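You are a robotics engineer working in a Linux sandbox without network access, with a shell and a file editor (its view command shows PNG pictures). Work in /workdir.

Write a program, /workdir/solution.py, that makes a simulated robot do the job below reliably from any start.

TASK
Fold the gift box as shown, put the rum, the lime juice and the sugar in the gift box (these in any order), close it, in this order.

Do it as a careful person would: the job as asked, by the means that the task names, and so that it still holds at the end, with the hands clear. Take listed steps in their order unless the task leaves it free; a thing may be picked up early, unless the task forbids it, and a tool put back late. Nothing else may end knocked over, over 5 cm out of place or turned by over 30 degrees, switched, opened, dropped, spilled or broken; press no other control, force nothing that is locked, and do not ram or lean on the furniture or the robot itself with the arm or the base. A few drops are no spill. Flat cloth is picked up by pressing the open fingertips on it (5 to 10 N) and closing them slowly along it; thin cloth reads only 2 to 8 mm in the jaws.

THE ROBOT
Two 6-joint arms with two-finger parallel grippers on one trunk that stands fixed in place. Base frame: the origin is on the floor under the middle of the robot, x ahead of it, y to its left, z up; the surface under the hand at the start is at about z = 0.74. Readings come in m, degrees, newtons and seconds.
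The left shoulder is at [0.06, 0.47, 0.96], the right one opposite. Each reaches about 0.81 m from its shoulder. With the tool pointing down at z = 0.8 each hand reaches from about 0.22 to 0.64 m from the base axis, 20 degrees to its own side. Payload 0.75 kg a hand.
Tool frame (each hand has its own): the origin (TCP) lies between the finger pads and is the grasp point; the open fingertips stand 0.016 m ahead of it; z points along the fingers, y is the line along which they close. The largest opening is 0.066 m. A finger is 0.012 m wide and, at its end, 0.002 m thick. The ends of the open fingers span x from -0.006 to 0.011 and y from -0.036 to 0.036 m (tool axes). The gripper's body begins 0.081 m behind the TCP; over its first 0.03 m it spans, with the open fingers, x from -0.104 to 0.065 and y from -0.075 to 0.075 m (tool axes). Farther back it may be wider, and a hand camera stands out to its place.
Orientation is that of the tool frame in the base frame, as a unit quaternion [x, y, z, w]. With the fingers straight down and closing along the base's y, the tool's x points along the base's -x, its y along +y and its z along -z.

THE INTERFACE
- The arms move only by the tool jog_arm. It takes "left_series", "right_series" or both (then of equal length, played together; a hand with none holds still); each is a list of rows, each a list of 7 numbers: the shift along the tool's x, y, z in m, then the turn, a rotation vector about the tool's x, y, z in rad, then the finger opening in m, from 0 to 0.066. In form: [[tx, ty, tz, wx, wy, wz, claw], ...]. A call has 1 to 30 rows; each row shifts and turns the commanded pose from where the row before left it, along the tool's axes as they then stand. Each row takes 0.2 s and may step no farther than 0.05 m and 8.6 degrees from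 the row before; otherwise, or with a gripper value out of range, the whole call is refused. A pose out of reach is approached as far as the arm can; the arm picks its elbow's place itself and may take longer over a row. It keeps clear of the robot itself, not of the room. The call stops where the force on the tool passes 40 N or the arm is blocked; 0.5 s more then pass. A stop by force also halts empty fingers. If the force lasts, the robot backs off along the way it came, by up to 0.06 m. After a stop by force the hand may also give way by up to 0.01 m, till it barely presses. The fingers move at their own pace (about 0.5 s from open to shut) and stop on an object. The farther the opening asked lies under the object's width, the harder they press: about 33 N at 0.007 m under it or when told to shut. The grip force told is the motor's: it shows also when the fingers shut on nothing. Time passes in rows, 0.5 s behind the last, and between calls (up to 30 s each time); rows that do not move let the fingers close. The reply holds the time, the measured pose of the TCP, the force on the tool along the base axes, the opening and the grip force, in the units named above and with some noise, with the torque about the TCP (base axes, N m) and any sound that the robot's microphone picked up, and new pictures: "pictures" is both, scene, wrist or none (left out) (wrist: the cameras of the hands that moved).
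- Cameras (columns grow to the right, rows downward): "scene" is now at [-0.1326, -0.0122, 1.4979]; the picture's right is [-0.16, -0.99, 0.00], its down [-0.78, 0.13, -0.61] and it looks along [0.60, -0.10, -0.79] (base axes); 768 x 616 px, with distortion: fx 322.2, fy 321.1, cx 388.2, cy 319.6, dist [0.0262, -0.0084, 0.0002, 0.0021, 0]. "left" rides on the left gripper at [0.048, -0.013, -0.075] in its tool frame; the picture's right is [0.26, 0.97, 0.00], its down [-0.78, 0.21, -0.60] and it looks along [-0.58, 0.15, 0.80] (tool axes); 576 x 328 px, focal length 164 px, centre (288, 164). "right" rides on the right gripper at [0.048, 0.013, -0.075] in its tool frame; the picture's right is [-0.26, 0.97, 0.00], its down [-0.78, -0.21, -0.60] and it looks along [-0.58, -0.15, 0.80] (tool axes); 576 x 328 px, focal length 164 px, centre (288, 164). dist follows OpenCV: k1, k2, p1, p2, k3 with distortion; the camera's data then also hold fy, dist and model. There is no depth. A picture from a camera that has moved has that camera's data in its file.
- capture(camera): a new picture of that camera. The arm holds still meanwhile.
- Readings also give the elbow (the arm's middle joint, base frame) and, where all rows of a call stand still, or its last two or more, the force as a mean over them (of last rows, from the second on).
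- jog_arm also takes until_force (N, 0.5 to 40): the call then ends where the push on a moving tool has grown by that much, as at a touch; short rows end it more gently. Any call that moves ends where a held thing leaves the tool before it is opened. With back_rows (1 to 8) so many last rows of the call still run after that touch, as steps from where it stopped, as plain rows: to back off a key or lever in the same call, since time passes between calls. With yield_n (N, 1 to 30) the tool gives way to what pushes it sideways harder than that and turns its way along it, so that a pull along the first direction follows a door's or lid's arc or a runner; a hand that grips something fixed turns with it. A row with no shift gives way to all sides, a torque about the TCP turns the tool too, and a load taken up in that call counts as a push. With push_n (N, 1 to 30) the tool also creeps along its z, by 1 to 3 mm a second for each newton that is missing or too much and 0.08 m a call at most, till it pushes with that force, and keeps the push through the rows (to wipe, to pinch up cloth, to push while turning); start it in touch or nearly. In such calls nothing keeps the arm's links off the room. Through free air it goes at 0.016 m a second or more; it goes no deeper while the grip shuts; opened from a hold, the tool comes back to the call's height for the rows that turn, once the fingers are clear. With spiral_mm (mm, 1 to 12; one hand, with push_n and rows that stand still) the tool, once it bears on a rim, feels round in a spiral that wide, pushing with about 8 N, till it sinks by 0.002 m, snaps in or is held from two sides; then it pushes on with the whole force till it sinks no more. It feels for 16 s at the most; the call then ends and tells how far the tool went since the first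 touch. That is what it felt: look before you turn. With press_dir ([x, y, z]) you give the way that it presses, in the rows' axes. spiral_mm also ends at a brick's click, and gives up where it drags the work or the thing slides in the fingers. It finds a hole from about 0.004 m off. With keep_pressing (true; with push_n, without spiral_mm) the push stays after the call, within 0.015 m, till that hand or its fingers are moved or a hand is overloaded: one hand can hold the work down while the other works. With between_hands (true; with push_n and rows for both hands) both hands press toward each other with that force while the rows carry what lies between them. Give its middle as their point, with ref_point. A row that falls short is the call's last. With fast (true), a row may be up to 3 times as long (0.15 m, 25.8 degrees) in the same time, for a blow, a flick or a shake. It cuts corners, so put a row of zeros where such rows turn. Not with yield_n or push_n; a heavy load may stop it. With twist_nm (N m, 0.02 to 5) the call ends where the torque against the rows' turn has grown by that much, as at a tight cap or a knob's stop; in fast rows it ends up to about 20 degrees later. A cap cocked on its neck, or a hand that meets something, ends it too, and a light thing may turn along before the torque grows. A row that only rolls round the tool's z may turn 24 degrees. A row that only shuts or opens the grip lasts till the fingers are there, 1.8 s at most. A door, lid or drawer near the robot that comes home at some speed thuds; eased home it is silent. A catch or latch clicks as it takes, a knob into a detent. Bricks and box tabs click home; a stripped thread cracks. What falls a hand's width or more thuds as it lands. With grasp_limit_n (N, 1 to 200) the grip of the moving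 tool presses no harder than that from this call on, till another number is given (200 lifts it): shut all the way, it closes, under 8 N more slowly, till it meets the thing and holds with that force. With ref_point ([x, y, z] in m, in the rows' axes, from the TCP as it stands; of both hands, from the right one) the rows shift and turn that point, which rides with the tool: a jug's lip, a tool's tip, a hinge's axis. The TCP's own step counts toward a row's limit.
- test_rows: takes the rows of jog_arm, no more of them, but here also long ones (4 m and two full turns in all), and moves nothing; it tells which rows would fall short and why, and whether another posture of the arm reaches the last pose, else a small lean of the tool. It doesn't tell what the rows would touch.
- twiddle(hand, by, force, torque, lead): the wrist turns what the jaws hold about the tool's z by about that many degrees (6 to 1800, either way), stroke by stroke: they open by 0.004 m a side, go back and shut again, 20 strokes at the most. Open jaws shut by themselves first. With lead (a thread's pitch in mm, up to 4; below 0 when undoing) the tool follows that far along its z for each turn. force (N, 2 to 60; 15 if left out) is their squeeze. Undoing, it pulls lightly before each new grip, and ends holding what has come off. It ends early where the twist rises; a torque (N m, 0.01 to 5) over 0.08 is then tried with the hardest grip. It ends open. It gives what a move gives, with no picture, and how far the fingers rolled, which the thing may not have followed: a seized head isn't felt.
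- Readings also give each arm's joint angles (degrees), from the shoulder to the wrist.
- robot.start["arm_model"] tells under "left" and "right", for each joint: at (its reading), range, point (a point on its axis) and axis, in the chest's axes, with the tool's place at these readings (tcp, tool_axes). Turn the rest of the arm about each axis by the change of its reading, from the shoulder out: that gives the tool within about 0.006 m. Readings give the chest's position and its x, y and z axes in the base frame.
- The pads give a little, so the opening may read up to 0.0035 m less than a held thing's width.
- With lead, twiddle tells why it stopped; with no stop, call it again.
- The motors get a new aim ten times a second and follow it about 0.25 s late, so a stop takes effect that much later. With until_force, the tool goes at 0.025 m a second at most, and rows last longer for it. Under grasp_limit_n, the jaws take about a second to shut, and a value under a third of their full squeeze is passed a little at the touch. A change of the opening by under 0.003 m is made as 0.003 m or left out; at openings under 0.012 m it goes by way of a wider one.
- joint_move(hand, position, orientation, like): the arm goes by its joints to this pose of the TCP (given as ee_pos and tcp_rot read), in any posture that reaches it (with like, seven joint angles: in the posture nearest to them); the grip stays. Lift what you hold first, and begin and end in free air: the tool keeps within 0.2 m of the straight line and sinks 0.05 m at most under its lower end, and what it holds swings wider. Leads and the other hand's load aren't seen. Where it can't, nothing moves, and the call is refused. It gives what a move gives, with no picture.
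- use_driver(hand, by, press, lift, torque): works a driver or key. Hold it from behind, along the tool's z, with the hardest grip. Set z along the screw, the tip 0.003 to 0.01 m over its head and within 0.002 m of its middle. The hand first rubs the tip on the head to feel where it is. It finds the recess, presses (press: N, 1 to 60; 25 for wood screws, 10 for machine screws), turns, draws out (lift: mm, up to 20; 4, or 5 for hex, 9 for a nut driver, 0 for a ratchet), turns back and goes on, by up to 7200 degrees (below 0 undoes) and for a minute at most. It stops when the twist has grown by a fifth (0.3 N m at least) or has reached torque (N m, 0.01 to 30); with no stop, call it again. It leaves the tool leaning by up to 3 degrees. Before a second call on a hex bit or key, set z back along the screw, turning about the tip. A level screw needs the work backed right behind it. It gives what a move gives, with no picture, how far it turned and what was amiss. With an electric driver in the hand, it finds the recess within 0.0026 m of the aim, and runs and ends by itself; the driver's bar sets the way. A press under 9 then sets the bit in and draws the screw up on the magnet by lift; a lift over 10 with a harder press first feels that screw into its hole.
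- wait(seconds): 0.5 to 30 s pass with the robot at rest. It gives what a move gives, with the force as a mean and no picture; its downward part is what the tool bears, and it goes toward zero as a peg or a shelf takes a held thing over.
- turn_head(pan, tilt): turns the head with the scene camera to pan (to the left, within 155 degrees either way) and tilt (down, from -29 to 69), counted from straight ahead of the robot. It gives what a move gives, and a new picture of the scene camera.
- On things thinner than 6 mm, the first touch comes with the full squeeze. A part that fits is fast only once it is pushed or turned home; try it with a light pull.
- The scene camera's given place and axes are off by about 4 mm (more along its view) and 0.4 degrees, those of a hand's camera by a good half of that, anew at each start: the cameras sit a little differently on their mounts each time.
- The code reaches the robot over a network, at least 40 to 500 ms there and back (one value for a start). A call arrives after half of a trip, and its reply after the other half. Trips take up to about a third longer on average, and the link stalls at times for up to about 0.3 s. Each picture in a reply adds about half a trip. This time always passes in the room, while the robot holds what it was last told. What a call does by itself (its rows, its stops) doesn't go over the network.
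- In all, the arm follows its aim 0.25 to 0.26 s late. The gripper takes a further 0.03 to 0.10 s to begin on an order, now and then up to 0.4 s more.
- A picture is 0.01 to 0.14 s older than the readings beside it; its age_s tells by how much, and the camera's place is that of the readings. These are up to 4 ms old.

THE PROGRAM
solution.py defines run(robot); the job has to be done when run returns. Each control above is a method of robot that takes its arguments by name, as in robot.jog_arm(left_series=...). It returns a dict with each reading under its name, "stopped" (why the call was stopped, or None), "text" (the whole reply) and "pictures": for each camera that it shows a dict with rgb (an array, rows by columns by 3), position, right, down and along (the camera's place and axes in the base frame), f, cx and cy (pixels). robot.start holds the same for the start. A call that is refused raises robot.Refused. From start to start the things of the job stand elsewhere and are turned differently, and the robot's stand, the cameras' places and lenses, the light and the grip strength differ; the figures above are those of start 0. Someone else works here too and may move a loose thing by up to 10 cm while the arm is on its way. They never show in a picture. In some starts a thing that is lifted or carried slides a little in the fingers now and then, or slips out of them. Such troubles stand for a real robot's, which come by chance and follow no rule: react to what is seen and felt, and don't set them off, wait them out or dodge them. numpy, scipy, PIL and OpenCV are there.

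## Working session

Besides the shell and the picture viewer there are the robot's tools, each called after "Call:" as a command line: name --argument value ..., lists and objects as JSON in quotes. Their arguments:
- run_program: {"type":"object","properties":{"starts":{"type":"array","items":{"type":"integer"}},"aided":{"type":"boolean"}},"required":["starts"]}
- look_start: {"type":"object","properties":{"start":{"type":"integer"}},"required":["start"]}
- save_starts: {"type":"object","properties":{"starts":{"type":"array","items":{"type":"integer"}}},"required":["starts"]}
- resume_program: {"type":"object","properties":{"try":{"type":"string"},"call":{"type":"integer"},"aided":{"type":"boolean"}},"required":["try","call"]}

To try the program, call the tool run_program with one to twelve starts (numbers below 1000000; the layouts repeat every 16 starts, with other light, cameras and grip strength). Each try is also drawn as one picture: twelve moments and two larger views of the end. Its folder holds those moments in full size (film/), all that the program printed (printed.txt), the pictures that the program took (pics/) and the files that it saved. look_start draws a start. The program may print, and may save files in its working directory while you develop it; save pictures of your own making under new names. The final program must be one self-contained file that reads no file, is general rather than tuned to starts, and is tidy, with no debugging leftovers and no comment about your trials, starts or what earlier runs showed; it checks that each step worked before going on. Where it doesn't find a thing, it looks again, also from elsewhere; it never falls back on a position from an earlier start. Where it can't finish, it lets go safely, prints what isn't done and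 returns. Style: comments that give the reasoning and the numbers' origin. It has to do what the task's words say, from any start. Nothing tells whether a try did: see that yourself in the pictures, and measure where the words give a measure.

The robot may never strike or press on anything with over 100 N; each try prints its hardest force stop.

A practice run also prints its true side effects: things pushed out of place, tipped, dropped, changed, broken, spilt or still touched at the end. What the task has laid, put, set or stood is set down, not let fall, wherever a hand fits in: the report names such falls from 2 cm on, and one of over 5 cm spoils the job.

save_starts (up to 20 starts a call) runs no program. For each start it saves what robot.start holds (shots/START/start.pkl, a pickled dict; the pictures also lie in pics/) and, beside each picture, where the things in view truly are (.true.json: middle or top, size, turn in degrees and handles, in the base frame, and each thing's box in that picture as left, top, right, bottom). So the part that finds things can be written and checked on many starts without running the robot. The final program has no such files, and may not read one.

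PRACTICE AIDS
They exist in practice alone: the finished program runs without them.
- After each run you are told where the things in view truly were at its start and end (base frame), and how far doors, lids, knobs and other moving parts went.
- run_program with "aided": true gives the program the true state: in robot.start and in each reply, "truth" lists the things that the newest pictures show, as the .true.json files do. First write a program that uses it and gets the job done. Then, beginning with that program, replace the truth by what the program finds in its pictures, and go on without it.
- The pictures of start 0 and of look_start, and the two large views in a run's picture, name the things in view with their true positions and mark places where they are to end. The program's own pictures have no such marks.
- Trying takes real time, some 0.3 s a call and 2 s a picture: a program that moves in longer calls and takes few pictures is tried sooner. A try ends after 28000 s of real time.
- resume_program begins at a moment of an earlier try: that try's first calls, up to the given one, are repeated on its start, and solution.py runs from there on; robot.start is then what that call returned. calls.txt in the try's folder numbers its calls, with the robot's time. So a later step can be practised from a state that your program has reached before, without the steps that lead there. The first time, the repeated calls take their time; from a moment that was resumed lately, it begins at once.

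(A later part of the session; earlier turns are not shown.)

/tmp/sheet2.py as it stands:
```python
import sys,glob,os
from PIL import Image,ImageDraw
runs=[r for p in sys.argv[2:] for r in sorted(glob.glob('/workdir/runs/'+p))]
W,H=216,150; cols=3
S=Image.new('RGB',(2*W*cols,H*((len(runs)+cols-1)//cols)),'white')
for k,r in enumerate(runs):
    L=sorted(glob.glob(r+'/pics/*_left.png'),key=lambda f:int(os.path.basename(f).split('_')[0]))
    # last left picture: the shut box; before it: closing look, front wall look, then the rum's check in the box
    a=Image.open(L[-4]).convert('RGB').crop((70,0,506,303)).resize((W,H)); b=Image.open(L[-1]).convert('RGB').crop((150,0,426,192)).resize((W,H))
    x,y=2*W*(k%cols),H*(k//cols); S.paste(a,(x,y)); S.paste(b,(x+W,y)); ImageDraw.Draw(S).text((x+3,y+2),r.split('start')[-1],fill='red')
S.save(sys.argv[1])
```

```bash
cd /workdir; md5sum solution.py dev/final_v128.py; wc solution.py; ls dev | head -100; cat dev/final.sh; cat dev/mk.sh; cat /tmp/c1.py; python3 /tmp/sheet2.py /tmp/out140.png '140_*'
```

```text
7c3611cec0ee0b23e0c0e0a1cfd4ade3  solution.py
7c3611cec0ee0b23e0c0e0a1cfd4ade3  dev/final_v128.py
  1957  13760 105834 solution.py
an1.py
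an2.py
an3.py
an4.py
an5.py
an6.py
base0.py
bench.py
dbg.py
dry.py
exp.py
exp_old.py
fallback_v099.py
final.sh
final_v108.py
final_v110.py
final_v116.py
final_v118.py
final_v123.py
final_v126.py
final_v127.py
final_v128.py
geo.py
it0.py
it1.py
it2.py
items.py
job.py
job_old.py
job_v058.py
job_v075.py
job_v078.py
job_v089.py
job_v092.py
job_v094.py
job_v097b.py
job_v099.py
job_v102.py
kin0.py
main.py
mk.sh
motion.py
motion_old.py
off.py
pick.py
pr.sh
replay.py
run.py
sheet.py
v107
v110
v116
v118
v123
v126
v127
v128
vision.py
vision_v090.py
vision_v097.py
vision_v097b.py
cd /workdir; cat dev/motion.py dev/vision.py dev/items.py dev/job.py dev/main.py | grep -v -E '^\s*(log|snap|note)\(' > solution.py
python3 -c "import runpy; runpy.run_path('/workdir/solution.py')" && python3 -m pyflakes solution.py; grep -n -E '\b(log|snap|note)\(' solution.py | grep -v np.log; wc solution.py
# usage: mk.sh until [checkpoint rundir-prefix ...]
cd /workdir; cat dev/motion.py dev/vision.py dev/items.py dev/job.py dev/dbg.py dev/run.py > solution.py
python3 - "$@" <<'PY'
import sys,glob,base64,zlib,pickle,ast
blob=[]
for r in sys.argv[3:]:
  for f in sorted(glob.glob('/workdir/runs/%s/ck_%s.pkl'%(r,sys.argv[2]))):
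    raw=open(f,'rb').read(); blob.append(base64.b64encode(zlib.compress(raw)).decode()); print(f.split('/')[3],'call',pickle.loads(raw)['n'])
open('/workdir/solution.py','a').write('\nUNTIL=%s\nBLOB=%r\n'%(sys.argv[1],blob)); ast.parse(open('/workdir/solution.py').read())
PY
python3 -c "import runpy; runpy.run_path(\"/workdir/solution.py\")" && python3 -m pyflakes solution.py 2>/dev/null | grep -i undefined
import sys
def sub(f,a,b,n=1):
    s=open(f).read()
    assert s.count(a)==n,(f,a,s.count(a))
    open(f,'w').write(s.replace(a,b))
M,Vi,I,J=('/workdir/dev/%s.py'%n for n in ('motion','vision','items','job'))
def before(f,a,text,n=1):
    """comment lines above the line that starts with a (indent taken from the file)"""
    lines=open(f).read().split('\n'); hits=[i for i,l in enumerate(lines) if l.lstrip().startswith(a)]
    assert len(hits)==n,(f,a,len(hits))
    i=hits[0]; pad=lines[i][:len(lines[i])-len(lines[i].lstrip())]
    lines[i:i]=[pad+'# '+t for t in text.split('\n')]; open(f,'w').write('\n'.join(lines))
def doc(f,a,text):
    """docstring under the def or class line that starts with a; replaces one that is there"""
    lines=open(f).read().split('\n'); hits=[i for i,l in enumerate(lines) if l.lstrip().startswith(a)]
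    assert len(hits)==1,(f,a,len(hits))
    i=hits[0]; pad=lines[i][:len(lines[i])-len(lines[i].lstrip())]+'    '; j=i+1
    if lines[j].lstrip().startswith('"""'):
        while not (lines[j].rstrip().endswith('"""') and len(lines[j].strip())>3): j+=1
        j+=1
    new=[(pad+t if t else '') for t in ('"""'+text+'"""').split('\n')]
    if a.startswith('class') and lines[j].strip(): new.append('')
    lines[i+1:j]=new; open(f,'w').write('\n'.join(lines))
```

```bash
cd /workdir; grep -n "def \|^class " solution.py
```

```text
29:def turn(vec):
34:def turn_between(a, b):
39:def unit(v):
44:def frame(rot=np.eye(3), pos=(0, 0, 0)):
50:def inverse(m):
54:def apply(m, points):
58:def blend(a, b, s):
63:def gap(a, b):
77:class Stop(Exception):
81:class Arm:
87:    def __init__(self, name, start):
105:    def read(self, reply):
113:    def resync(self):
120:    def pose(self):
125:    def aim(self):
129:    def forward(self, q):
141:    def solve(self, pose, q, rounds=40):
152:    def posture(self, pose):
160:    def follow(self, poses, q):
170:    def lead(self, path, forces):
183:    def learn(self, moved):
197:    def rows(self, commands, gradually=False):
209:def sample(start, waypoints, step, step_deg=6.0):
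220:class Body:
223:    def __init__(self, robot):
228:    def take(self, reply):
238:    def play(self, hand, commands, gradually=False, **options):
259:    def move(self, hand, waypoints, step=0.02, opening=None, push=None, **options):
271:    def trace(self, hand, poses, forces, **options):
276:    def together(self, **paths):
285:    def swing(self, hand, pose, opening=None):
299:    def anchor(self, hand):
310:    def press(self, hand, force, rows=4, **options):
317:    def grip(self, hand, opening, rows=3, **options):
329:def mirrored(outline):
333:def blank_panels():
357:class Panel:
360:    def __init__(self, parent, crease, axis, outline):
379:    def hit(self, origin, rays):
390:def folded(pose, angles):
405:class View:
408:    def __init__(self, picture, arm=None):
424:    def pixels(self, points):
433:    def rays(self, pixels):
440:    def colours(self, pixels):
444:    def inside(self, pixels, margin=1):
451:def depth(poses, rays):
456:def silhouette(view, poses):
478:def find_edges(view, pixels, normals, reach):
506:def agreement(view, poses):
516:def fit(view, model, x, reaches):
529:        def misses(x):
547:def nudged(pose, x):
557:class Tracker:
563:    def __init__(self, body):
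574:    def box_at(state):
578:    def box(self):
581:    def place(self, pose):
584:    def loosen(self, shift=0.004, yaw=0.02):
588:    def camera(self, name, view, state):
594:    def capture(self, name):
597:    def expect(self, spread, angles):
602:    def look(self, name, view=None, tries=1, options=({},)):
612:        def angles(x, option):
616:        def model(x, option):
625:        def merit(x, _, agree, total, option):
649:    def reconcile(self, hand, views, least):
660:    def search(self, yaws, options=({},)):
685:def plan_view(view, camera, height):
690:def tint_of(rgb):
695:def board_map(view, camera):
703:def covered(poses, camera, corner, shape):
713:def table_edge(view, camera):
726:def strip(half, v0, v1):
730:class Item:
737:    def __init__(self, name, size, parts, marks, feature, scores, place):
744:    def templates(self, yaw, slant, cell):
749:        def drawn(outlines, shifts):
763:    def match(self, view, camera, middle, reach, cell, yaws, floor):
780:        def likeness(looks, counts):
794:    def refine(self, view, camera, pose):
807:    def find(self, view, camera, middle, reach, floor=TABLE):
822:def yaw_of(pose):
827:def whiteness(rgb, usual):
831:def greenness(rgb, usual):
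836:def blueness(rgb, usual):
862:def spin(axis, degrees):
866:def spot(x, y, yaw=0.0):
871:def lifted(pose, height):
875:def tool(lean_u, lean_v, az):
883:def astride(out, side, roll, lean):
890:def heel(rot):
895:def radial(out, degrees, r, off=0.0):
901:def need(condition, otherwise):
906:class Bench:
909:    def __init__(self, robot):
915:    def at(self, place, rot):
919:    def on(self, panel, place, rot, angles):
923:    def where(self, hand):
926:    def force(self, force):
930:    def holds(self, hand, least, most):
934:    def rise(self, hand, height):
940:    def over(self, hand, pose, opening, height=85):
945:    def park(self, hand, x=0.33, y=0.42):
953:    def release(self, hand, by=12):
956:    def withdraw(self):
968:    def settle(self, hand, pose, within=0.0012):
978:    def look(self, camera, options=({},)):
984:    def locate(self):
995:    def calibrate(self):
1017:    def hold(self, hand, u, v, lean_u=-10, lean_v=30, force=10):
1026:    def slide(self, goal, force=6):
1051:    def take_front(self):
1061:    def carry(self, goal):
1070:    def work_place(self, x=0.362, inside=0.09, y=0.07):
1076:    def first_place(self):
1081:class Tray(Bench):
1084:    def pinch(self, su, hover, squeeze, inward, down=11, upto=42):
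1100:        def touch(place, tilt, force):
1134:    def sweep(self, su, start=17, upto=168):
1142:        def pose(angle, start, shift=np.zeros(3)):
1151:        def push(angle):
1174:    def fold_side(self, su):
1197:    def tuck_ear(self, su, sv):
1204:        def pose(stand, angle):
1224:    def pinch_ear(self, su):
1238:    def tuck_ears(self, sv):
1249:    def front_pose(self, v, z, roll, opening=0.0, lean=0.0):
1254:    def take_near_side(self):
1267:    def lift_front(self):
1297:    def catch_front(self):
1305:    def fold_front(self):
1342:    def press_ridge(self):
1364:    def flatten_ear(self, su):
1368:        def pose(angle):
1384:class Lid(Tray):
1387:    def tipped(self, degrees):
1392:    def behind(self, tip, roll=45):
1397:    def raise_back_wall(self):
1407:        def pose(wall, off=0):
1411:        def swing_wall(angles, force):
1432:    def look_at_lid(self, options=({},)):
1438:    def slope_lid(self):
1444:    def fold_wing(self, su):
1465:    def fold_flap(self):
1499:    def crease_wing(self, su):
1505:        def pose(inner, roll=0.0, opening=66.0):
1509:        def over_lid(wall, inside=46, above=0):
1513:        def jaws(angle):
1543:    def crease_lid(self):
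1570:    def on_lid(self, wall, lid, reach=10, off=0.0):
1576:    def lid_push(self, stations):
1581:    def lid_shut(self):
1591:    def close(self):
1605:        def corner(gape, reach, roll, opening):
1654:class Job(Lid):
1657:    def __init__(self, robot):
1661:    def survey(self, item):
1675:    def in_reach(self, hand, *poses):
1683:    def grip_on(item, lean, az):
1687:    def sight(self, hand, item):
1706:    def pick(self, hand, item, grip, opening=66):
1725:    def convey(self, hand, goal):
1736:    def set_down(self, hand, item, pose):
1747:    def put_back(self):
1758:    def in_the_way(self, item, pose):
1771:    def rake(self, hand, item):
1777:        def way(share):
1802:    def shift(self, item):
1831:    def clear_table(self):
1843:    def turn_box(self):
1857:    def load(self, item):
1906:    def steps(self):
1926:    def retreat(self):
1934:    def do(self, name, action, tries=8):
1950:def run(robot):
```

View /tmp/out140.png

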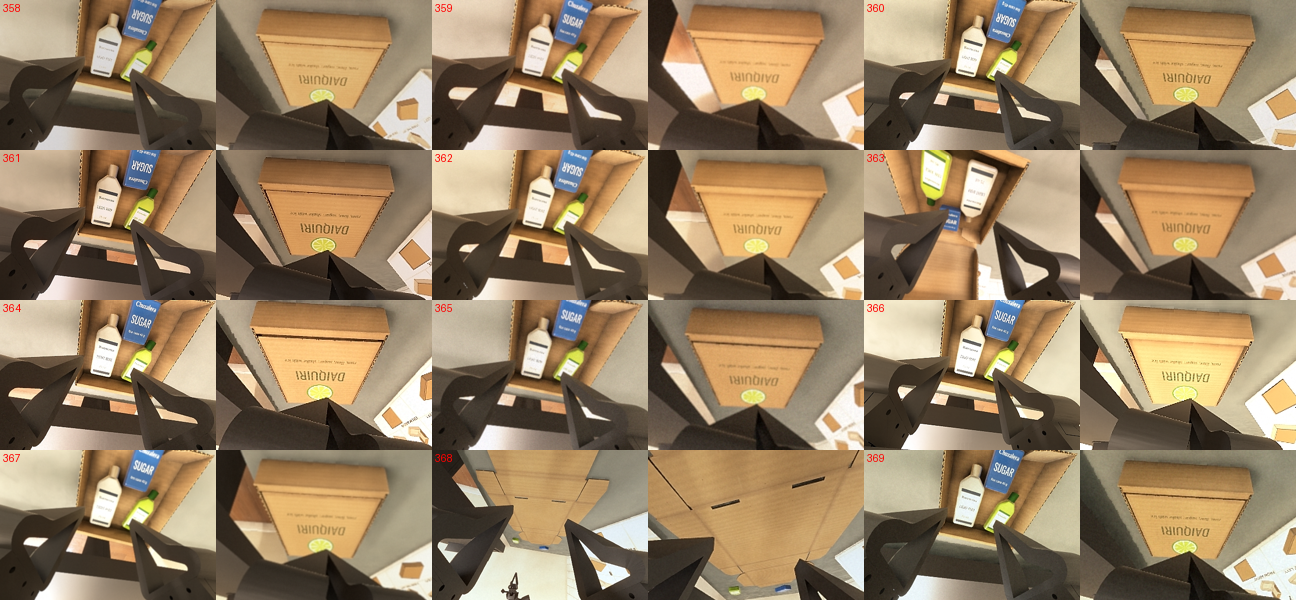

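```bash
cd /workdir; sed -n 1,328p solution.py
```

```text
"""Folds the gift box from its flat blank, puts the rum, the lime juice and the sugar in, and closes it.

The folds go as the card on the table shows them: the sides, their ears, the front wall (rolled over the front ears till
its two tabs click into the floor), the back wall, and then the lid's wings and flap. This board springs back by about
65 degrees, so a crease is bent that much past the angle at which it has to stay.

The file has four parts: moving the arms, tracking the box, finding the things, and the steps of the job.
Poses are 4 x 4 matrices in m, in the base frame. Places on the box or on a thing are in mm, angles of creases and leans
of the hand in degrees, forces in N. The box's axes start under the middle of its floor: v points to the front wall
(the robot's left, during the folding), u across it (away from the robot), and z up.
"""
import re
from functools import partial
from itertools import product

import numpy as np
import cv2
from scipy.spatial.transform import Rotation

# ---------------------------------------------------------------------------------------------------- Moving the arms

HANDS = ("left", "right")
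# From the robot's description: the table's height, how far the fingertips stand ahead of the TCP, the widest opening.
TABLE = 0.74
TIP = 0.016
OPEN = 0.066


def turn(vec):
    """Rotation matrix of a rotation vector."""
    return cv2.Rodrigues(np.asarray(vec, float))[0]


def turn_between(a, b):
    """Rotation vector (outer axes) that takes orientation a to orientation b."""
    return Rotation.from_matrix(b @ a.T).as_rotvec()


def unit(v):
    v = np.asarray(v, float)
    return v / np.linalg.norm(v)


def frame(rot=np.eye(3), pos=(0, 0, 0)):
    m = np.eye(4)
    m[:3, :3], m[:3, 3] = rot, pos
    return m


def inverse(m):
    return frame(m[:3, :3].T, -m[:3, :3].T @ m[:3, 3])


def apply(m, points):
    return np.asarray(points, float) @ m[:3, :3].T + m[:3, 3]


def blend(a, b, s):
    """The pose that lies the share s of the way from a to b."""
    return frame(turn(s * turn_between(a[:3, :3], b[:3, :3])) @ a[:3, :3], a[:3, 3] + s * (b[:3, 3] - a[:3, 3]))


def gap(a, b):
    """Distance (m) and angle (degrees) between two poses."""
    return np.linalg.norm(a[:3, 3] - b[:3, 3]), np.degrees(np.linalg.norm(turn_between(a[:3, :3], b[:3, :3])))


TO_TIP = frame(pos=(0, 0, TIP))
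# Of the seven joints that are read, the third never turns.
MOVING = [0, 1, 3, 4, 5, 6]
# The wrist's roll is kept short of its stop; a path may ask for a little more, and the roll then just stays behind.
MAX_ROLL, SPARE_ROLL = np.radians([170, 22])
# How soft the joints are (N m per rad): the push of the tool against how far its command lies beyond it.
STIFFNESS = np.array([155.0, 155, 155, 80, 80, 80])


class Stop(Exception):
    """A step can't go on as planned."""


class Arm:
    """Model of one soft arm; all poses are those of the point between the fingertips.

    q are the joint angles as read, and q + error the true ones (the cameras tell the error). goal is where the
    joints are meant to be; the command lies beyond it by what friction, weight and the wanted push take away."""

    def __init__(self, name, start):
        self.name = name
        model, chest = start["arm_model"][name], np.array(start["chest position"])
        self.axes = np.array([unit(model["axis"][j]) for j in MOVING])
        self.points = np.array(model["point"])[MOVING] + chest
        self.q0 = np.radians(model["at"])[MOVING]
        self.limits = np.radians(model["range"])[MOVING]
        self.limits[5] += [-SPARE_ROLL, SPARE_ROLL]
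        u, _, vt = np.linalg.svd(np.array(model["tool_axes"]).T)
        self.home = frame(u @ vt, np.array(model["tcp"]) + chest) @ TO_TIP
        self.error = np.zeros(6)
        # Each joint's sag and friction (degrees of lag): usual values to begin with, which learn() refines, and their doubt.
        self.friction = np.radians([[0, -0.4, 0, 0, -0.2, 0], [0.2, 1.15, 0.58, 0.25, 0.35, 0.25]]).T.copy()
        self.doubt = np.tile(np.diag(np.radians([0.5, 0.15]) ** 2), (6, 1, 1))
        self.read(start)
        self.resync()
        self.opening = float(np.clip(self.width, 0, OPEN))

    def read(self, reply):
        n = self.name
        self.reading = frame(Rotation.from_quat(reply[n + "_tcp_rot"]).as_matrix(), reply[n + "_ee_pos"]) @ TO_TIP
        # The pose is read more finely than the joint angles, so these only serve as the first guess.
        self.q = self.solve(self.reading, np.radians(reply[n + "_joint angles"])[MOVING])[0]
        self.width = reply[n + "_gripper_width"]
        self.force = np.array(reply[n + "_contact_force"])

    def resync(self):
        """The robot now commands the pose that it measures."""
        self.command, self.goal = self.reading.copy(), self.q.copy()
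        self.slack, self.load, self.travel = np.zeros((3, 6))
        self.push = np.zeros(3)

    @property
    def pose(self):
        """Where the fingertips truly are."""
        return self.forward(self.q + self.error)[0]

    @property
    def aim(self):
        """Where they are meant to be."""
        return self.forward(self.goal + self.error)[0]

    def forward(self, q):
        """Pose, Jacobian and places of the joints for these joint angles."""
        rot, pos, axes, points = np.eye(3), np.zeros(3), [], []
        for axis, point, angle in zip(self.axes, self.points, q - self.q0):
            axes.append(rot @ axis)
            points.append(rot @ point + pos)
            step = turn(axis * angle)
            pos = pos + rot @ (point - step @ point)
            rot = rot @ step
        pose, axes, points = frame(rot, pos) @ self.home, np.array(axes), np.array(points)
        return pose, np.vstack([np.cross(axes, pose[:3, 3] - points).T, axes.T]), points

    def solve(self, pose, q, rounds=40):
        """Joint angles for a pose, by damped Newton steps from q, and the miss that remains."""
        for _ in range(rounds):
            now, jac, _ = self.forward(q)
            miss = np.r_[pose[:3, 3] - now[:3, 3], cv2.Rodrigues(pose[:3, :3] @ now[:3, :3].T)[0].ravel()]
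            if np.abs(miss).max() < 2e-5:
                break
            step = np.linalg.solve(jac.T @ jac + 1e-5 * np.eye(6), jac.T @ miss)
            q = np.clip(q + step * min(1, 0.3 / np.abs(step).max()), *self.limits.T)
        return q, np.abs(miss).max()

    def posture(self, pose):
        """True joint angles for a pose, with the elbow up and the wrist bent down; None if out of reach."""
        for roll in (0, 2, -2):
            q, miss = self.solve(pose, np.array([0.7, 0.5, 1.7, 0, 0.9, roll]))
            if miss < 1e-3 and q[4] > 0 and abs(q[3]) < 2.3:
                return q
        return None

    def follow(self, poses, q):
        """True joint angles along these poses, going on from q."""
        path = []
        for pose in poses:
            q, miss = self.solve(pose, q)
            if miss > 2e-3:
                raise Stop(f"the {self.name} hand can't reach {pose[:3, 3].round(3)}")
            path.append(q)
        return path

    def lead(self, path, forces):
        """Commands that make the joints follow this path and the tips push with these forces."""
        commands = []
        for q, force in zip(path, forces):
            q = np.r_[q[:5], np.clip(q[5], -MAX_ROLL, MAX_ROLL)]
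            step, load = q - self.error - self.goal, self.forward(q)[1][:3].T @ force / STIFFNESS
            # The lead that overcomes friction swings round within the first 0.2 degrees after a joint turns back.
            self.slack = np.clip(self.slack + 12 * step + 3 * (load - self.load), -self.friction[:, 1], self.friction[:, 1])
            self.travel = np.where(step * self.travel >= 0, self.travel, 0) + step
            self.goal, self.load, self.push = q - self.error, load, force
            commands.append(self.forward(self.goal + self.friction[:, 0] + self.slack + load)[0])
        return commands

    def learn(self, moved):
        """After a move through free air, what each joint lags is its friction plus its unbalanced weight."""
        lag = self.solve(self.command, self.q)[0] - self.q
        for j in range(6):
            self.doubt[j] += np.diag(np.radians([0.3, 0.03]) ** 2) * min(1.0, moved / 0.15)
            # A joint that hardly moved tells nothing, nor do the two rolls while the wrist is nearly straight.
            if abs(self.travel[j]) < np.radians(1.0) or (j in (3, 5) and abs(self.q[4]) < 0.25):
                continue
            seen = np.array([1.0, np.sign(self.travel[j])])
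            gain = self.doubt[j] @ seen / (seen @ self.doubt[j] @ seen + np.radians(0.13) ** 2)
            self.friction[j] += gain * (lag[j] - seen @ self.friction[j])
            self.doubt[j] -= np.outer(gain, seen @ self.doubt[j])
        self.friction[:, 1] = np.maximum(self.friction[:, 1], np.radians(0.05))

    def rows(self, commands, gradually=False):
        """Rows of jog_arm for these commands; gradually spreads the fingers' travel over all of them."""
        rows, last = [], self.command @ inverse(TO_TIP)
        first = np.clip(self.width, 0, OPEN) if gradually else self.opening
        for command, opening in zip(commands, np.linspace(first, self.opening, len(commands) + 1)[1:]):
            now = command @ inverse(TO_TIP)
            step = inverse(last) @ now
            rows.append(np.r_[step[:3, 3], Rotation.from_matrix(step[:3, :3]).as_rotvec(), opening].tolist())
            last = now
        return rows


def sample(start, waypoints, step, step_deg=6.0):
    """Poses along straight lines through the waypoints, no farther apart than these steps."""
    poses = []
    for end in waypoints:
        dist, angle = gap(start, end)
        n = max(1, int(np.ceil(max(dist / step, angle / step_deg) - 1e-6)))
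        poses += [blend(start, end, (i + 1) / n) for i in range(n)]
        start = end
    return poses


class Body:
    """Both arms, and the calls that move them."""

    def __init__(self, robot):
        self.robot = robot
        self.arms = {h: Arm(h, robot.start) for h in HANDS}
        self.clicks, self.carrying, self.last = 0, None, "left"

    def take(self, reply):
        """Takes in a reply. Any stop resets the commands of both arms."""
        self.clicks += str(reply.get("heard", "")).count("click")
        for arm in self.arms.values():
            arm.read(reply)
        if reply["stopped"]:
            for arm in self.arms.values():
                arm.resync()
            raise Stop(reply["stopped"])

    def play(self, hand, commands, gradually=False, **options):
        """Sends commands in calls of 30 rows, each row safely under the limits of 0.05 m and 8.6 degrees."""
        arm, other = self.arms[hand], self.arms[HANDS[hand == "left"]]
        state, pinning, self.last = (arm.goal, arm.slack, arm.load, arm.push), other.push, hand
        while commands:
            commands = sample(arm.command, commands, 0.04, 8.0)
            rows, arm.command = arm.rows(commands[:30], gradually), commands[:30][-1]
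            try:
                self.take(self.robot.jog_arm(**{hand + "_series": rows}, **options))
                commands = commands[30:]
            except Stop as stop:
                # Board that springs out from between the fingers ends a call as a dropped thing does.
                if self.carrying or "left the tool" not in str(stop):
                    raise
                row = re.search(r"row (\d+)", str(stop))
                commands = commands[min(int(row[1]) if row else 1, len(commands) - 1):] if len(commands) > 1 else []
                # The stop has also slackened the other hand. With its friction, more than 12 N may read as an overload.
                if pinning.any():
                    self.press(other.name, pinning * min(1, 12 / np.linalg.norm(pinning)), 2)
                arm.goal, arm.slack, arm.load, arm.push = state

    def move(self, hand, waypoints, step=0.02, opening=None, push=None, **options):
        """Along straight lines; push is a force (base axes) or a function of the pose that gives one."""
        arm = self.arms[hand]
        poses = sample(arm.aim, waypoints, step)
        moved = gap(arm.aim, poses[-1])[0]
        if opening is not None:
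            arm.opening = float(opening)
        forces = [np.zeros(3) if push is None else push(p) if callable(push) else np.array(push, float) for p in poses]
        self.play(hand, arm.lead(arm.follow(poses, arm.goal + arm.error), forces), **options)
        if push is None:
            arm.learn(moved)

    def trace(self, hand, poses, forces, **options):
        """One row a pose, each with the force (base axes) that the tips are to exert there."""
        arm = self.arms[hand]
        self.play(hand, arm.lead(arm.follow(poses, arm.goal + arm.error), forces), **options)

    def together(self, **paths):
        """Both hands at once; each path is that hand's poses (30 at most) and the forces to exert there."""
        series, self.last = {}, "left"
        for hand, (poses, forces) in paths.items():
            arm = self.arms[hand]
            commands = arm.lead(arm.follow(poses, arm.goal + arm.error), forces)
            series[hand + "_series"], arm.command = arm.rows(commands), commands[-1]
        self.take(self.robot.jog_arm(**series))

    def swing(self, hand, pose, opening=None):
        """Through free air by the joints, which can't run into the wrist's singular pose or a joint's end."""
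        arm = self.arms[hand]
        start, end = arm.goal + arm.error, arm.posture(pose)
        if end is None:
            raise Stop(f"the {hand} hand can't reach {pose[:3, 3].round(3)}")
        moved = gap(arm.aim, pose)[0]
        n = int(max(moved / 0.025, np.abs(end - start).max() / 0.1)) + 2
        if opening is not None:
            arm.opening = float(opening)
        ease = np.sin(np.linspace(0, np.pi / 2, n + 1)[1:])
        self.play(hand, arm.lead([start + s * (end - start) for s in ease], np.zeros((n, 3))))
        arm.learn(moved)

    def anchor(self, hand):
        """Rows are relative, and one that falls short shifts all later ones; a joint move names the pose outright."""
        arm, like = self.arms[hand], np.zeros(7)
        pose, before, like[MOVING] = arm.command @ inverse(TO_TIP), arm.q, np.degrees(arm.q)
        try:
            self.take(self.robot.joint_move(hand=hand, position=pose[:3, 3].tolist(), like=like.tolist(),
                                            orientation=Rotation.from_matrix(pose[:3, :3]).as_quat().tolist()))
        except self.robot.Refused:
            return
        arm.friction[:, 0] -= arm.q - before

    def press(self, hand, force, rows=4, **options):
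        """Lean on what the tips touch with this force (base axes), without dragging it."""
        arm = self.arms[hand]
        arm.goal, arm.load = arm.q.copy(), np.zeros(6)
        goal = arm.lead([arm.q + arm.error], [np.array(force, float)])[0]
        self.play(hand, [blend(arm.command, goal, (i + 1) / rows) for i in range(rows)], **options)

    def grip(self, hand, opening, rows=3, **options):
        arm = self.arms[hand]
        arm.opening = float(opening)
        self.play(hand, [arm.command] * rows, **options)



# --------------------------------------------------------------------------------------------------- Tracking the box

BOARD = 0.003  # the board's thickness
```

```bash
cd /workdir; sed -n 838,1080p solution.py
```

```text
# Sizes and printing as measured. The places keep 10 mm and more from the sides and the front wall, where the lid's wings
# and flap come down, and leave room for a finger on both sides of each thing.
RUM = Item("rum", (52, 125, 22), [mirrored([(26, -62.5), (26, 25), (10, 43)]), strip(9, 43, 62.5)],
           [strip(20, 11.5, 17.5), strip(20, -56.5, -50.5)], whiteness, (0.48, 0.56), (43, 14, 180))
LIME = Item("lime juice", (44, 105, 20), [mirrored([(22, -52.5), (22, 17), (9, 33)]), strip(9, 33, 52.5)],
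            [strip(16, -43, 1)], greenness, (0.41, 0.5), (-46, 22, 168))
SUGAR = Item("sugar", (50, 70, 22), [strip(25, -35, 35)], [], blueness, (0.45, 0.66), (-9, -54, 180))
ITEMS = (SUGAR, LIME, RUM)



# ------------------------------------------------------------------------------------------------------------ The job
# The places below come from the blank's measures in blank_panels: the sides' creases lie at u = +-91.5, those of the
# front and back walls at v = +-96.7, all walls are 53 high, and the lid is 183 long and reaches to u = +-87.2.
# Gripped, one board reads 2 to 4 mm and the double front wall 8 to 9.5 mm. A crease takes about 0.1 N m, that is 2 to 5 N
# at a fingertip, while the loose box slides under 2 to 3 N: so one hand holds it whenever the other folds.

U, V, UP = np.eye(3)
OWN = {"left": 1, "right": -1}  # the sign of y on each hand's own side
SIDE = {1: "far", -1: "near"}  # su, the sign of u, tells the two sides apart; sv tells front from back


def spin(axis, degrees):
    return turn(np.asarray(axis, float) * np.radians(degrees))


def spot(x, y, yaw=0.0):
    """A pose on the table."""
    return frame(spin(UP, yaw), [x, y, TABLE])


def lifted(pose, height):
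    return frame(pos=height / 1000 * UP) @ pose


def tool(lean_u, lean_v, az):
    """Orientation with the wrist leaning by these degrees toward +u and +v; the fingers close toward azimuth az."""
    z = -unit([np.tan(np.radians(lean_u)), np.tan(np.radians(lean_v)), 1])
    y = np.array([np.cos(np.radians(az)), np.sin(np.radians(az)), 0])
    y = unit(y - z * (y @ z))
    return np.c_[np.cross(y, z), y, z]


def astride(out, side, roll, lean):
    """Orientation that closes across a crease: finger `side` is the outer one, the wrist is rolled outward by
    `roll` and leans along the crease (toward UP x out) by `lean` degrees."""
    y = side * out
    return spin(np.cross(UP, out), roll) @ spin(out, -lean) @ np.c_[np.cross(y, -UP), y, -UP]


def heel(rot):
    """From the middle of a fingertip to its lower corner (mm); the tip spans -6 to 11 mm along the tool's x."""
    return rot[:, 0] * np.clip(2.5 - 100 * rot[2, 0], -6, 11)


def radial(out, degrees, r, off=0.0):
    """The point r along a panel that is folded up by this angle, and off its middle plane on the outer side."""
    c, s = np.cos(np.radians(degrees)), np.sin(np.radians(degrees))
    return out * (r * c + off * s) + UP * (r * s - off * c)


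def need(condition, otherwise):
    if not condition:
        raise Stop(otherwise)


class Bench:
    """What all steps share: places in the box's axes, looking, parking, and moving the box."""

    def __init__(self, robot):
        self.robot, self.body = robot, Body(robot)
        self.arms, self.eye = self.body.arms, Tracker(self.body)
        # edge is the table's, once seen; states are the ways the creases may stand if the step at hand is broken off.
        self.edge, self.attempt, self.states = None, 0, [{}]

    def at(self, place, rot):
        """Pose for a place (mm) and an orientation in the box's axes."""
        return self.eye.box @ frame(rot, np.array(place, float) / 1000)

    def on(self, panel, place, rot, angles):
        """Pose that rides on a panel, given in the flat blank's coordinates (mm), for these changed angles."""
        return folded(self.eye.box, self.eye.angles | angles)[panel] @ frame(rot, np.array(place, float) / 1000)

    def where(self, hand):
        return apply(inverse(self.eye.box), self.arms[hand].pose[:3, 3]) * 1000

    def force(self, force):
        """A force or a shift in the box's axes, in those of the base."""
        return self.eye.box[:3, :3] @ np.asarray(force, float)

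    def holds(self, hand, least, most):
        """Whether the fingers have stopped between these openings (mm)."""
        return least < self.arms[hand].width * 1000 < most

    def rise(self, hand, height):
        """Lifts the hand straight up, till it is at least this high over the table."""
        pose = self.arms[hand].aim
        if pose[2, 3] < TABLE + height / 1000 - 0.002:
            self.body.move(hand, [frame(pose[:3, :3], [*pose[:2, 3], TABLE + height / 1000])], 0.015)

    def over(self, hand, pose, opening, height=85):
        """Brings the hand over a pose, above the walls."""
        self.rise(hand, height)
        self.body.swing(hand, frame(pose[:3, :3], [*pose[:2, 3], TABLE + height / 1000]), opening / 1000)

    def park(self, hand, x=0.33, y=0.42):
        """Takes the hand aside, where it hides nothing of the box from the scene camera."""
        pose = frame(tool(0, 0, 90), [x, OWN[hand] * y, TABLE + 0.22])
        if gap(self.arms[hand].aim, pose)[0] > 0.03:
            self.rise(hand, 110)
            self.body.swing(hand, pose)
            self.body.anchor(hand)

    def release(self, hand, by=12):
        self.body.grip(hand, min(OPEN, self.arms[hand].width + by / 1000), grasp_limit_n=200)

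    def withdraw(self):
        """Lets go and takes both hands away, each first backward along its fingers; the one that holds the box goes last."""
        self.body.carrying = None
        for hand in sorted(HANDS, key=lambda hand: hand != self.body.last):
            arm = self.arms[hand]
            for move in (lambda: self.release(hand, 45) if arm.width > 0.001 else None,
                         lambda: self.body.move(hand, [arm.aim @ frame(pos=-0.04 * UP)], 0.01), lambda: self.park(hand)):
                try:
                    move()
                except (Stop, self.robot.Refused) as stop:
                    print("on the way back:", stop)

    def settle(self, hand, pose, within=0.0012):
        """Corrects for where the joints' friction left the hand."""
        arm = self.arms[hand]
        self.body.move(hand, [pose], 0.008)
        for _ in range(2):
            miss = pose[:3, 3] - arm.pose[:3, 3]
            if np.linalg.norm(miss[:2]) < within:
                break
            self.body.move(hand, [frame(pos=miss * [0.8, 0.8, 0]) @ arm.aim] * 2)

    def look(self, camera, options=({},)):
        """Measures the box anew with this camera, or failing that with the scene camera."""
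        self.eye.loosen()
        seen = self.eye.look(camera, None, 3, options) or self.eye.look("scene", None, 3, options)
        need(seen, "the box isn't seen where it was")

    def locate(self):
        """Finds the box anew, from other places of the hands and the head if need be."""
        yaws = np.degrees(yaw_of(self.eye.box)) + np.arange(-60, 61, 4)
        for x, y, pan in ((0.33, 0.42, 0), (0.25, 0.6, 12), (0.45, 0.62, -12)):
            for hand in HANDS:
                self.park(hand, x, y)
            self.robot.turn_head(pan=pan, tilt=55)
            if self.eye.search(yaws, self.states):
                return
        raise Stop("the box isn't found")

    def calibrate(self):
        """Shows the blank to each hand's camera in six postures, which tells the joints' zero errors."""
        if self.attempt:
            self.eye = Tracker(self.body)
            self.locate()
        before = self.eye.box
        for hand, s in OWN.items():
            views = []
            # Places (mm), leans and turns that set every joint differently; each new attempt looks from a little higher.
            for x, y, z, lean_u, lean_v, az in ((300, 130, 150, 15, 0, 50), (340, 220, 120, 0, 0, 0),
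                                                (350, 100, 110, 0, 30, 0), (400, 130, 110, -25, 10, 80),
                                                (430, 180, 100, 0, 10, 20), (330, 40, 100, -10, 35, -20)):
                pose = frame(tool(lean_u, s * lean_v, 90 + s * (az - 90)), [x / 1000, s * y / 1000, TABLE])
                self.body.swing(hand, lifted(pose, z + 8 * self.attempt), OPEN)
                views.append(self.eye.capture(hand))
            self.park(hand)
            # A false estimate leaves about half of the outline unexplained, glare and shadow as a rule under a quarter.
            need(self.eye.reconcile(hand, views, 0.77 - 0.03 * self.attempt), f"the {hand} camera's pictures don't agree")
        view = self.eye.capture("scene")
        need(self.eye.look("scene", view) and gap(before, self.eye.box)[0] < 0.025, "the blank was moved meanwhile")
        self.edge = table_edge(view, self.eye.camera("scene", view, self.eye.state))

    def hold(self, hand, u, v, lean_u=-10, lean_v=30, force=10):
        """Pins the board down with the shut fingers; the wrist leans away from the other hand."""
        rot = tool(lean_u, OWN[hand] * lean_v, 90)
        pose = self.at(np.array([u, v, 3.0]) - heel(rot), rot)
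        self.over(hand, pose, 0)
        self.body.move(hand, [lifted(pose, 10)], 0.012)
        self.body.move(hand, [pose], 0.003, push=-3 * UP)
        self.body.press(hand, -force * UP)

    def slide(self, goal, force=6):
        """Drags the blank to the goal pose with a fingertip of each hand."""
        # The fingertips slip a little, so the drag is repeated, and each time a larger miss (mm) will do.
        for within in (8, 8, 10, 12, 15, 20):
            for hand in HANDS:
                self.park(hand)
            self.eye.loosen(0.01, 0.05)
            self.look("scene")
            shift, angle = gap(self.eye.box, goal)
            if shift < within / 1000 and angle < 0.4 * within:
                return
            # One finger on the front wall (or the floor, once that wall is up) and one on the lid, both near x = 0.38,
            # where the arms reach best.
            flat = self.eye.angles["front wall"] < 20
            for hand, v, lean in (("left", 130, 15) if flat else ("left", 10, 0), ("right", -200, 15)):
                x = apply(self.eye.box, v / 1000 * V)[0]
                self.hold(hand, np.clip((0.38 - x) * 1000, -60, 60), v, lean_u=0, lean_v=lean, force=force)
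            start, tips = self.eye.box, {hand: arm.aim for hand, arm in self.arms.items()}
            n = int(np.clip(max(shift / 0.006, angle / 1.5), 4, 30))
            shifts = [blend(start, goal, s) @ inverse(start) for s in np.linspace(0, 1, n + 1)[1:]]
            drag = lambda tip: 0.4 * unit((shifts[-1] @ tip - tip)[:3, 3]) - UP
            self.body.together(**{hand: ([m @ tip for m in shifts], [force * drag(tip)] * n) for hand, tip in tips.items()})
            self.eye.place(goal)
        raise Stop("the blank doesn't slide to its place")

    def take_front(self):
        """The left hand grips the double front wall."""
        pose = lambda: self.at([0, 93.3, 14], astride(V, 1, 0, 0))
        if not (self.holds("left", 6, 11) and gap(self.arms["left"].pose, pose())[0] < 0.015):
            self.over("left", pose(), 40)
            self.look("left")
            self.body.move("left", [pose()], 0.01)
            self.body.grip("left", 0, 5, grasp_limit_n=200)
            need(self.holds("left", 6, 11), "the fingers missed the front wall")

    def carry(self, goal):
        """Drags the box by its front wall, and keeps hold of it."""
        self.take_front()
        grip = inverse(self.eye.box) @ self.arms["left"].aim
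        goal = frame(goal[:3, :3], [*goal[:2, 3], self.eye.box[2, 3]])
        shares = np.linspace(0, 1, 4 + int(gap(self.eye.box, goal)[1] / 3))[1:]
        self.body.move("left", [blend(self.eye.box, goal, s) @ grip for s in shares], 0.01)
        self.eye.place(self.arms["left"].pose @ inverse(grip))

    def work_place(self, x=0.362, inside=0.09, y=0.07):
        """Where the box lies for the work: at x, but with its middle this far inside the table's edge.

        There both hands reach all of the blank, and it stays clear of the card that stands behind it."""
        return spot(max(x, self.edge + inside), y)

    def first_place(self):
        """The near side is folded farther out, where its ear lies on the table and the hand clears the robot's plate."""
        return self.work_place(0.403 + 0.006 * min(self.attempt, 2), 0.135, 0.075) @ frame(spin(UP, -1))
```

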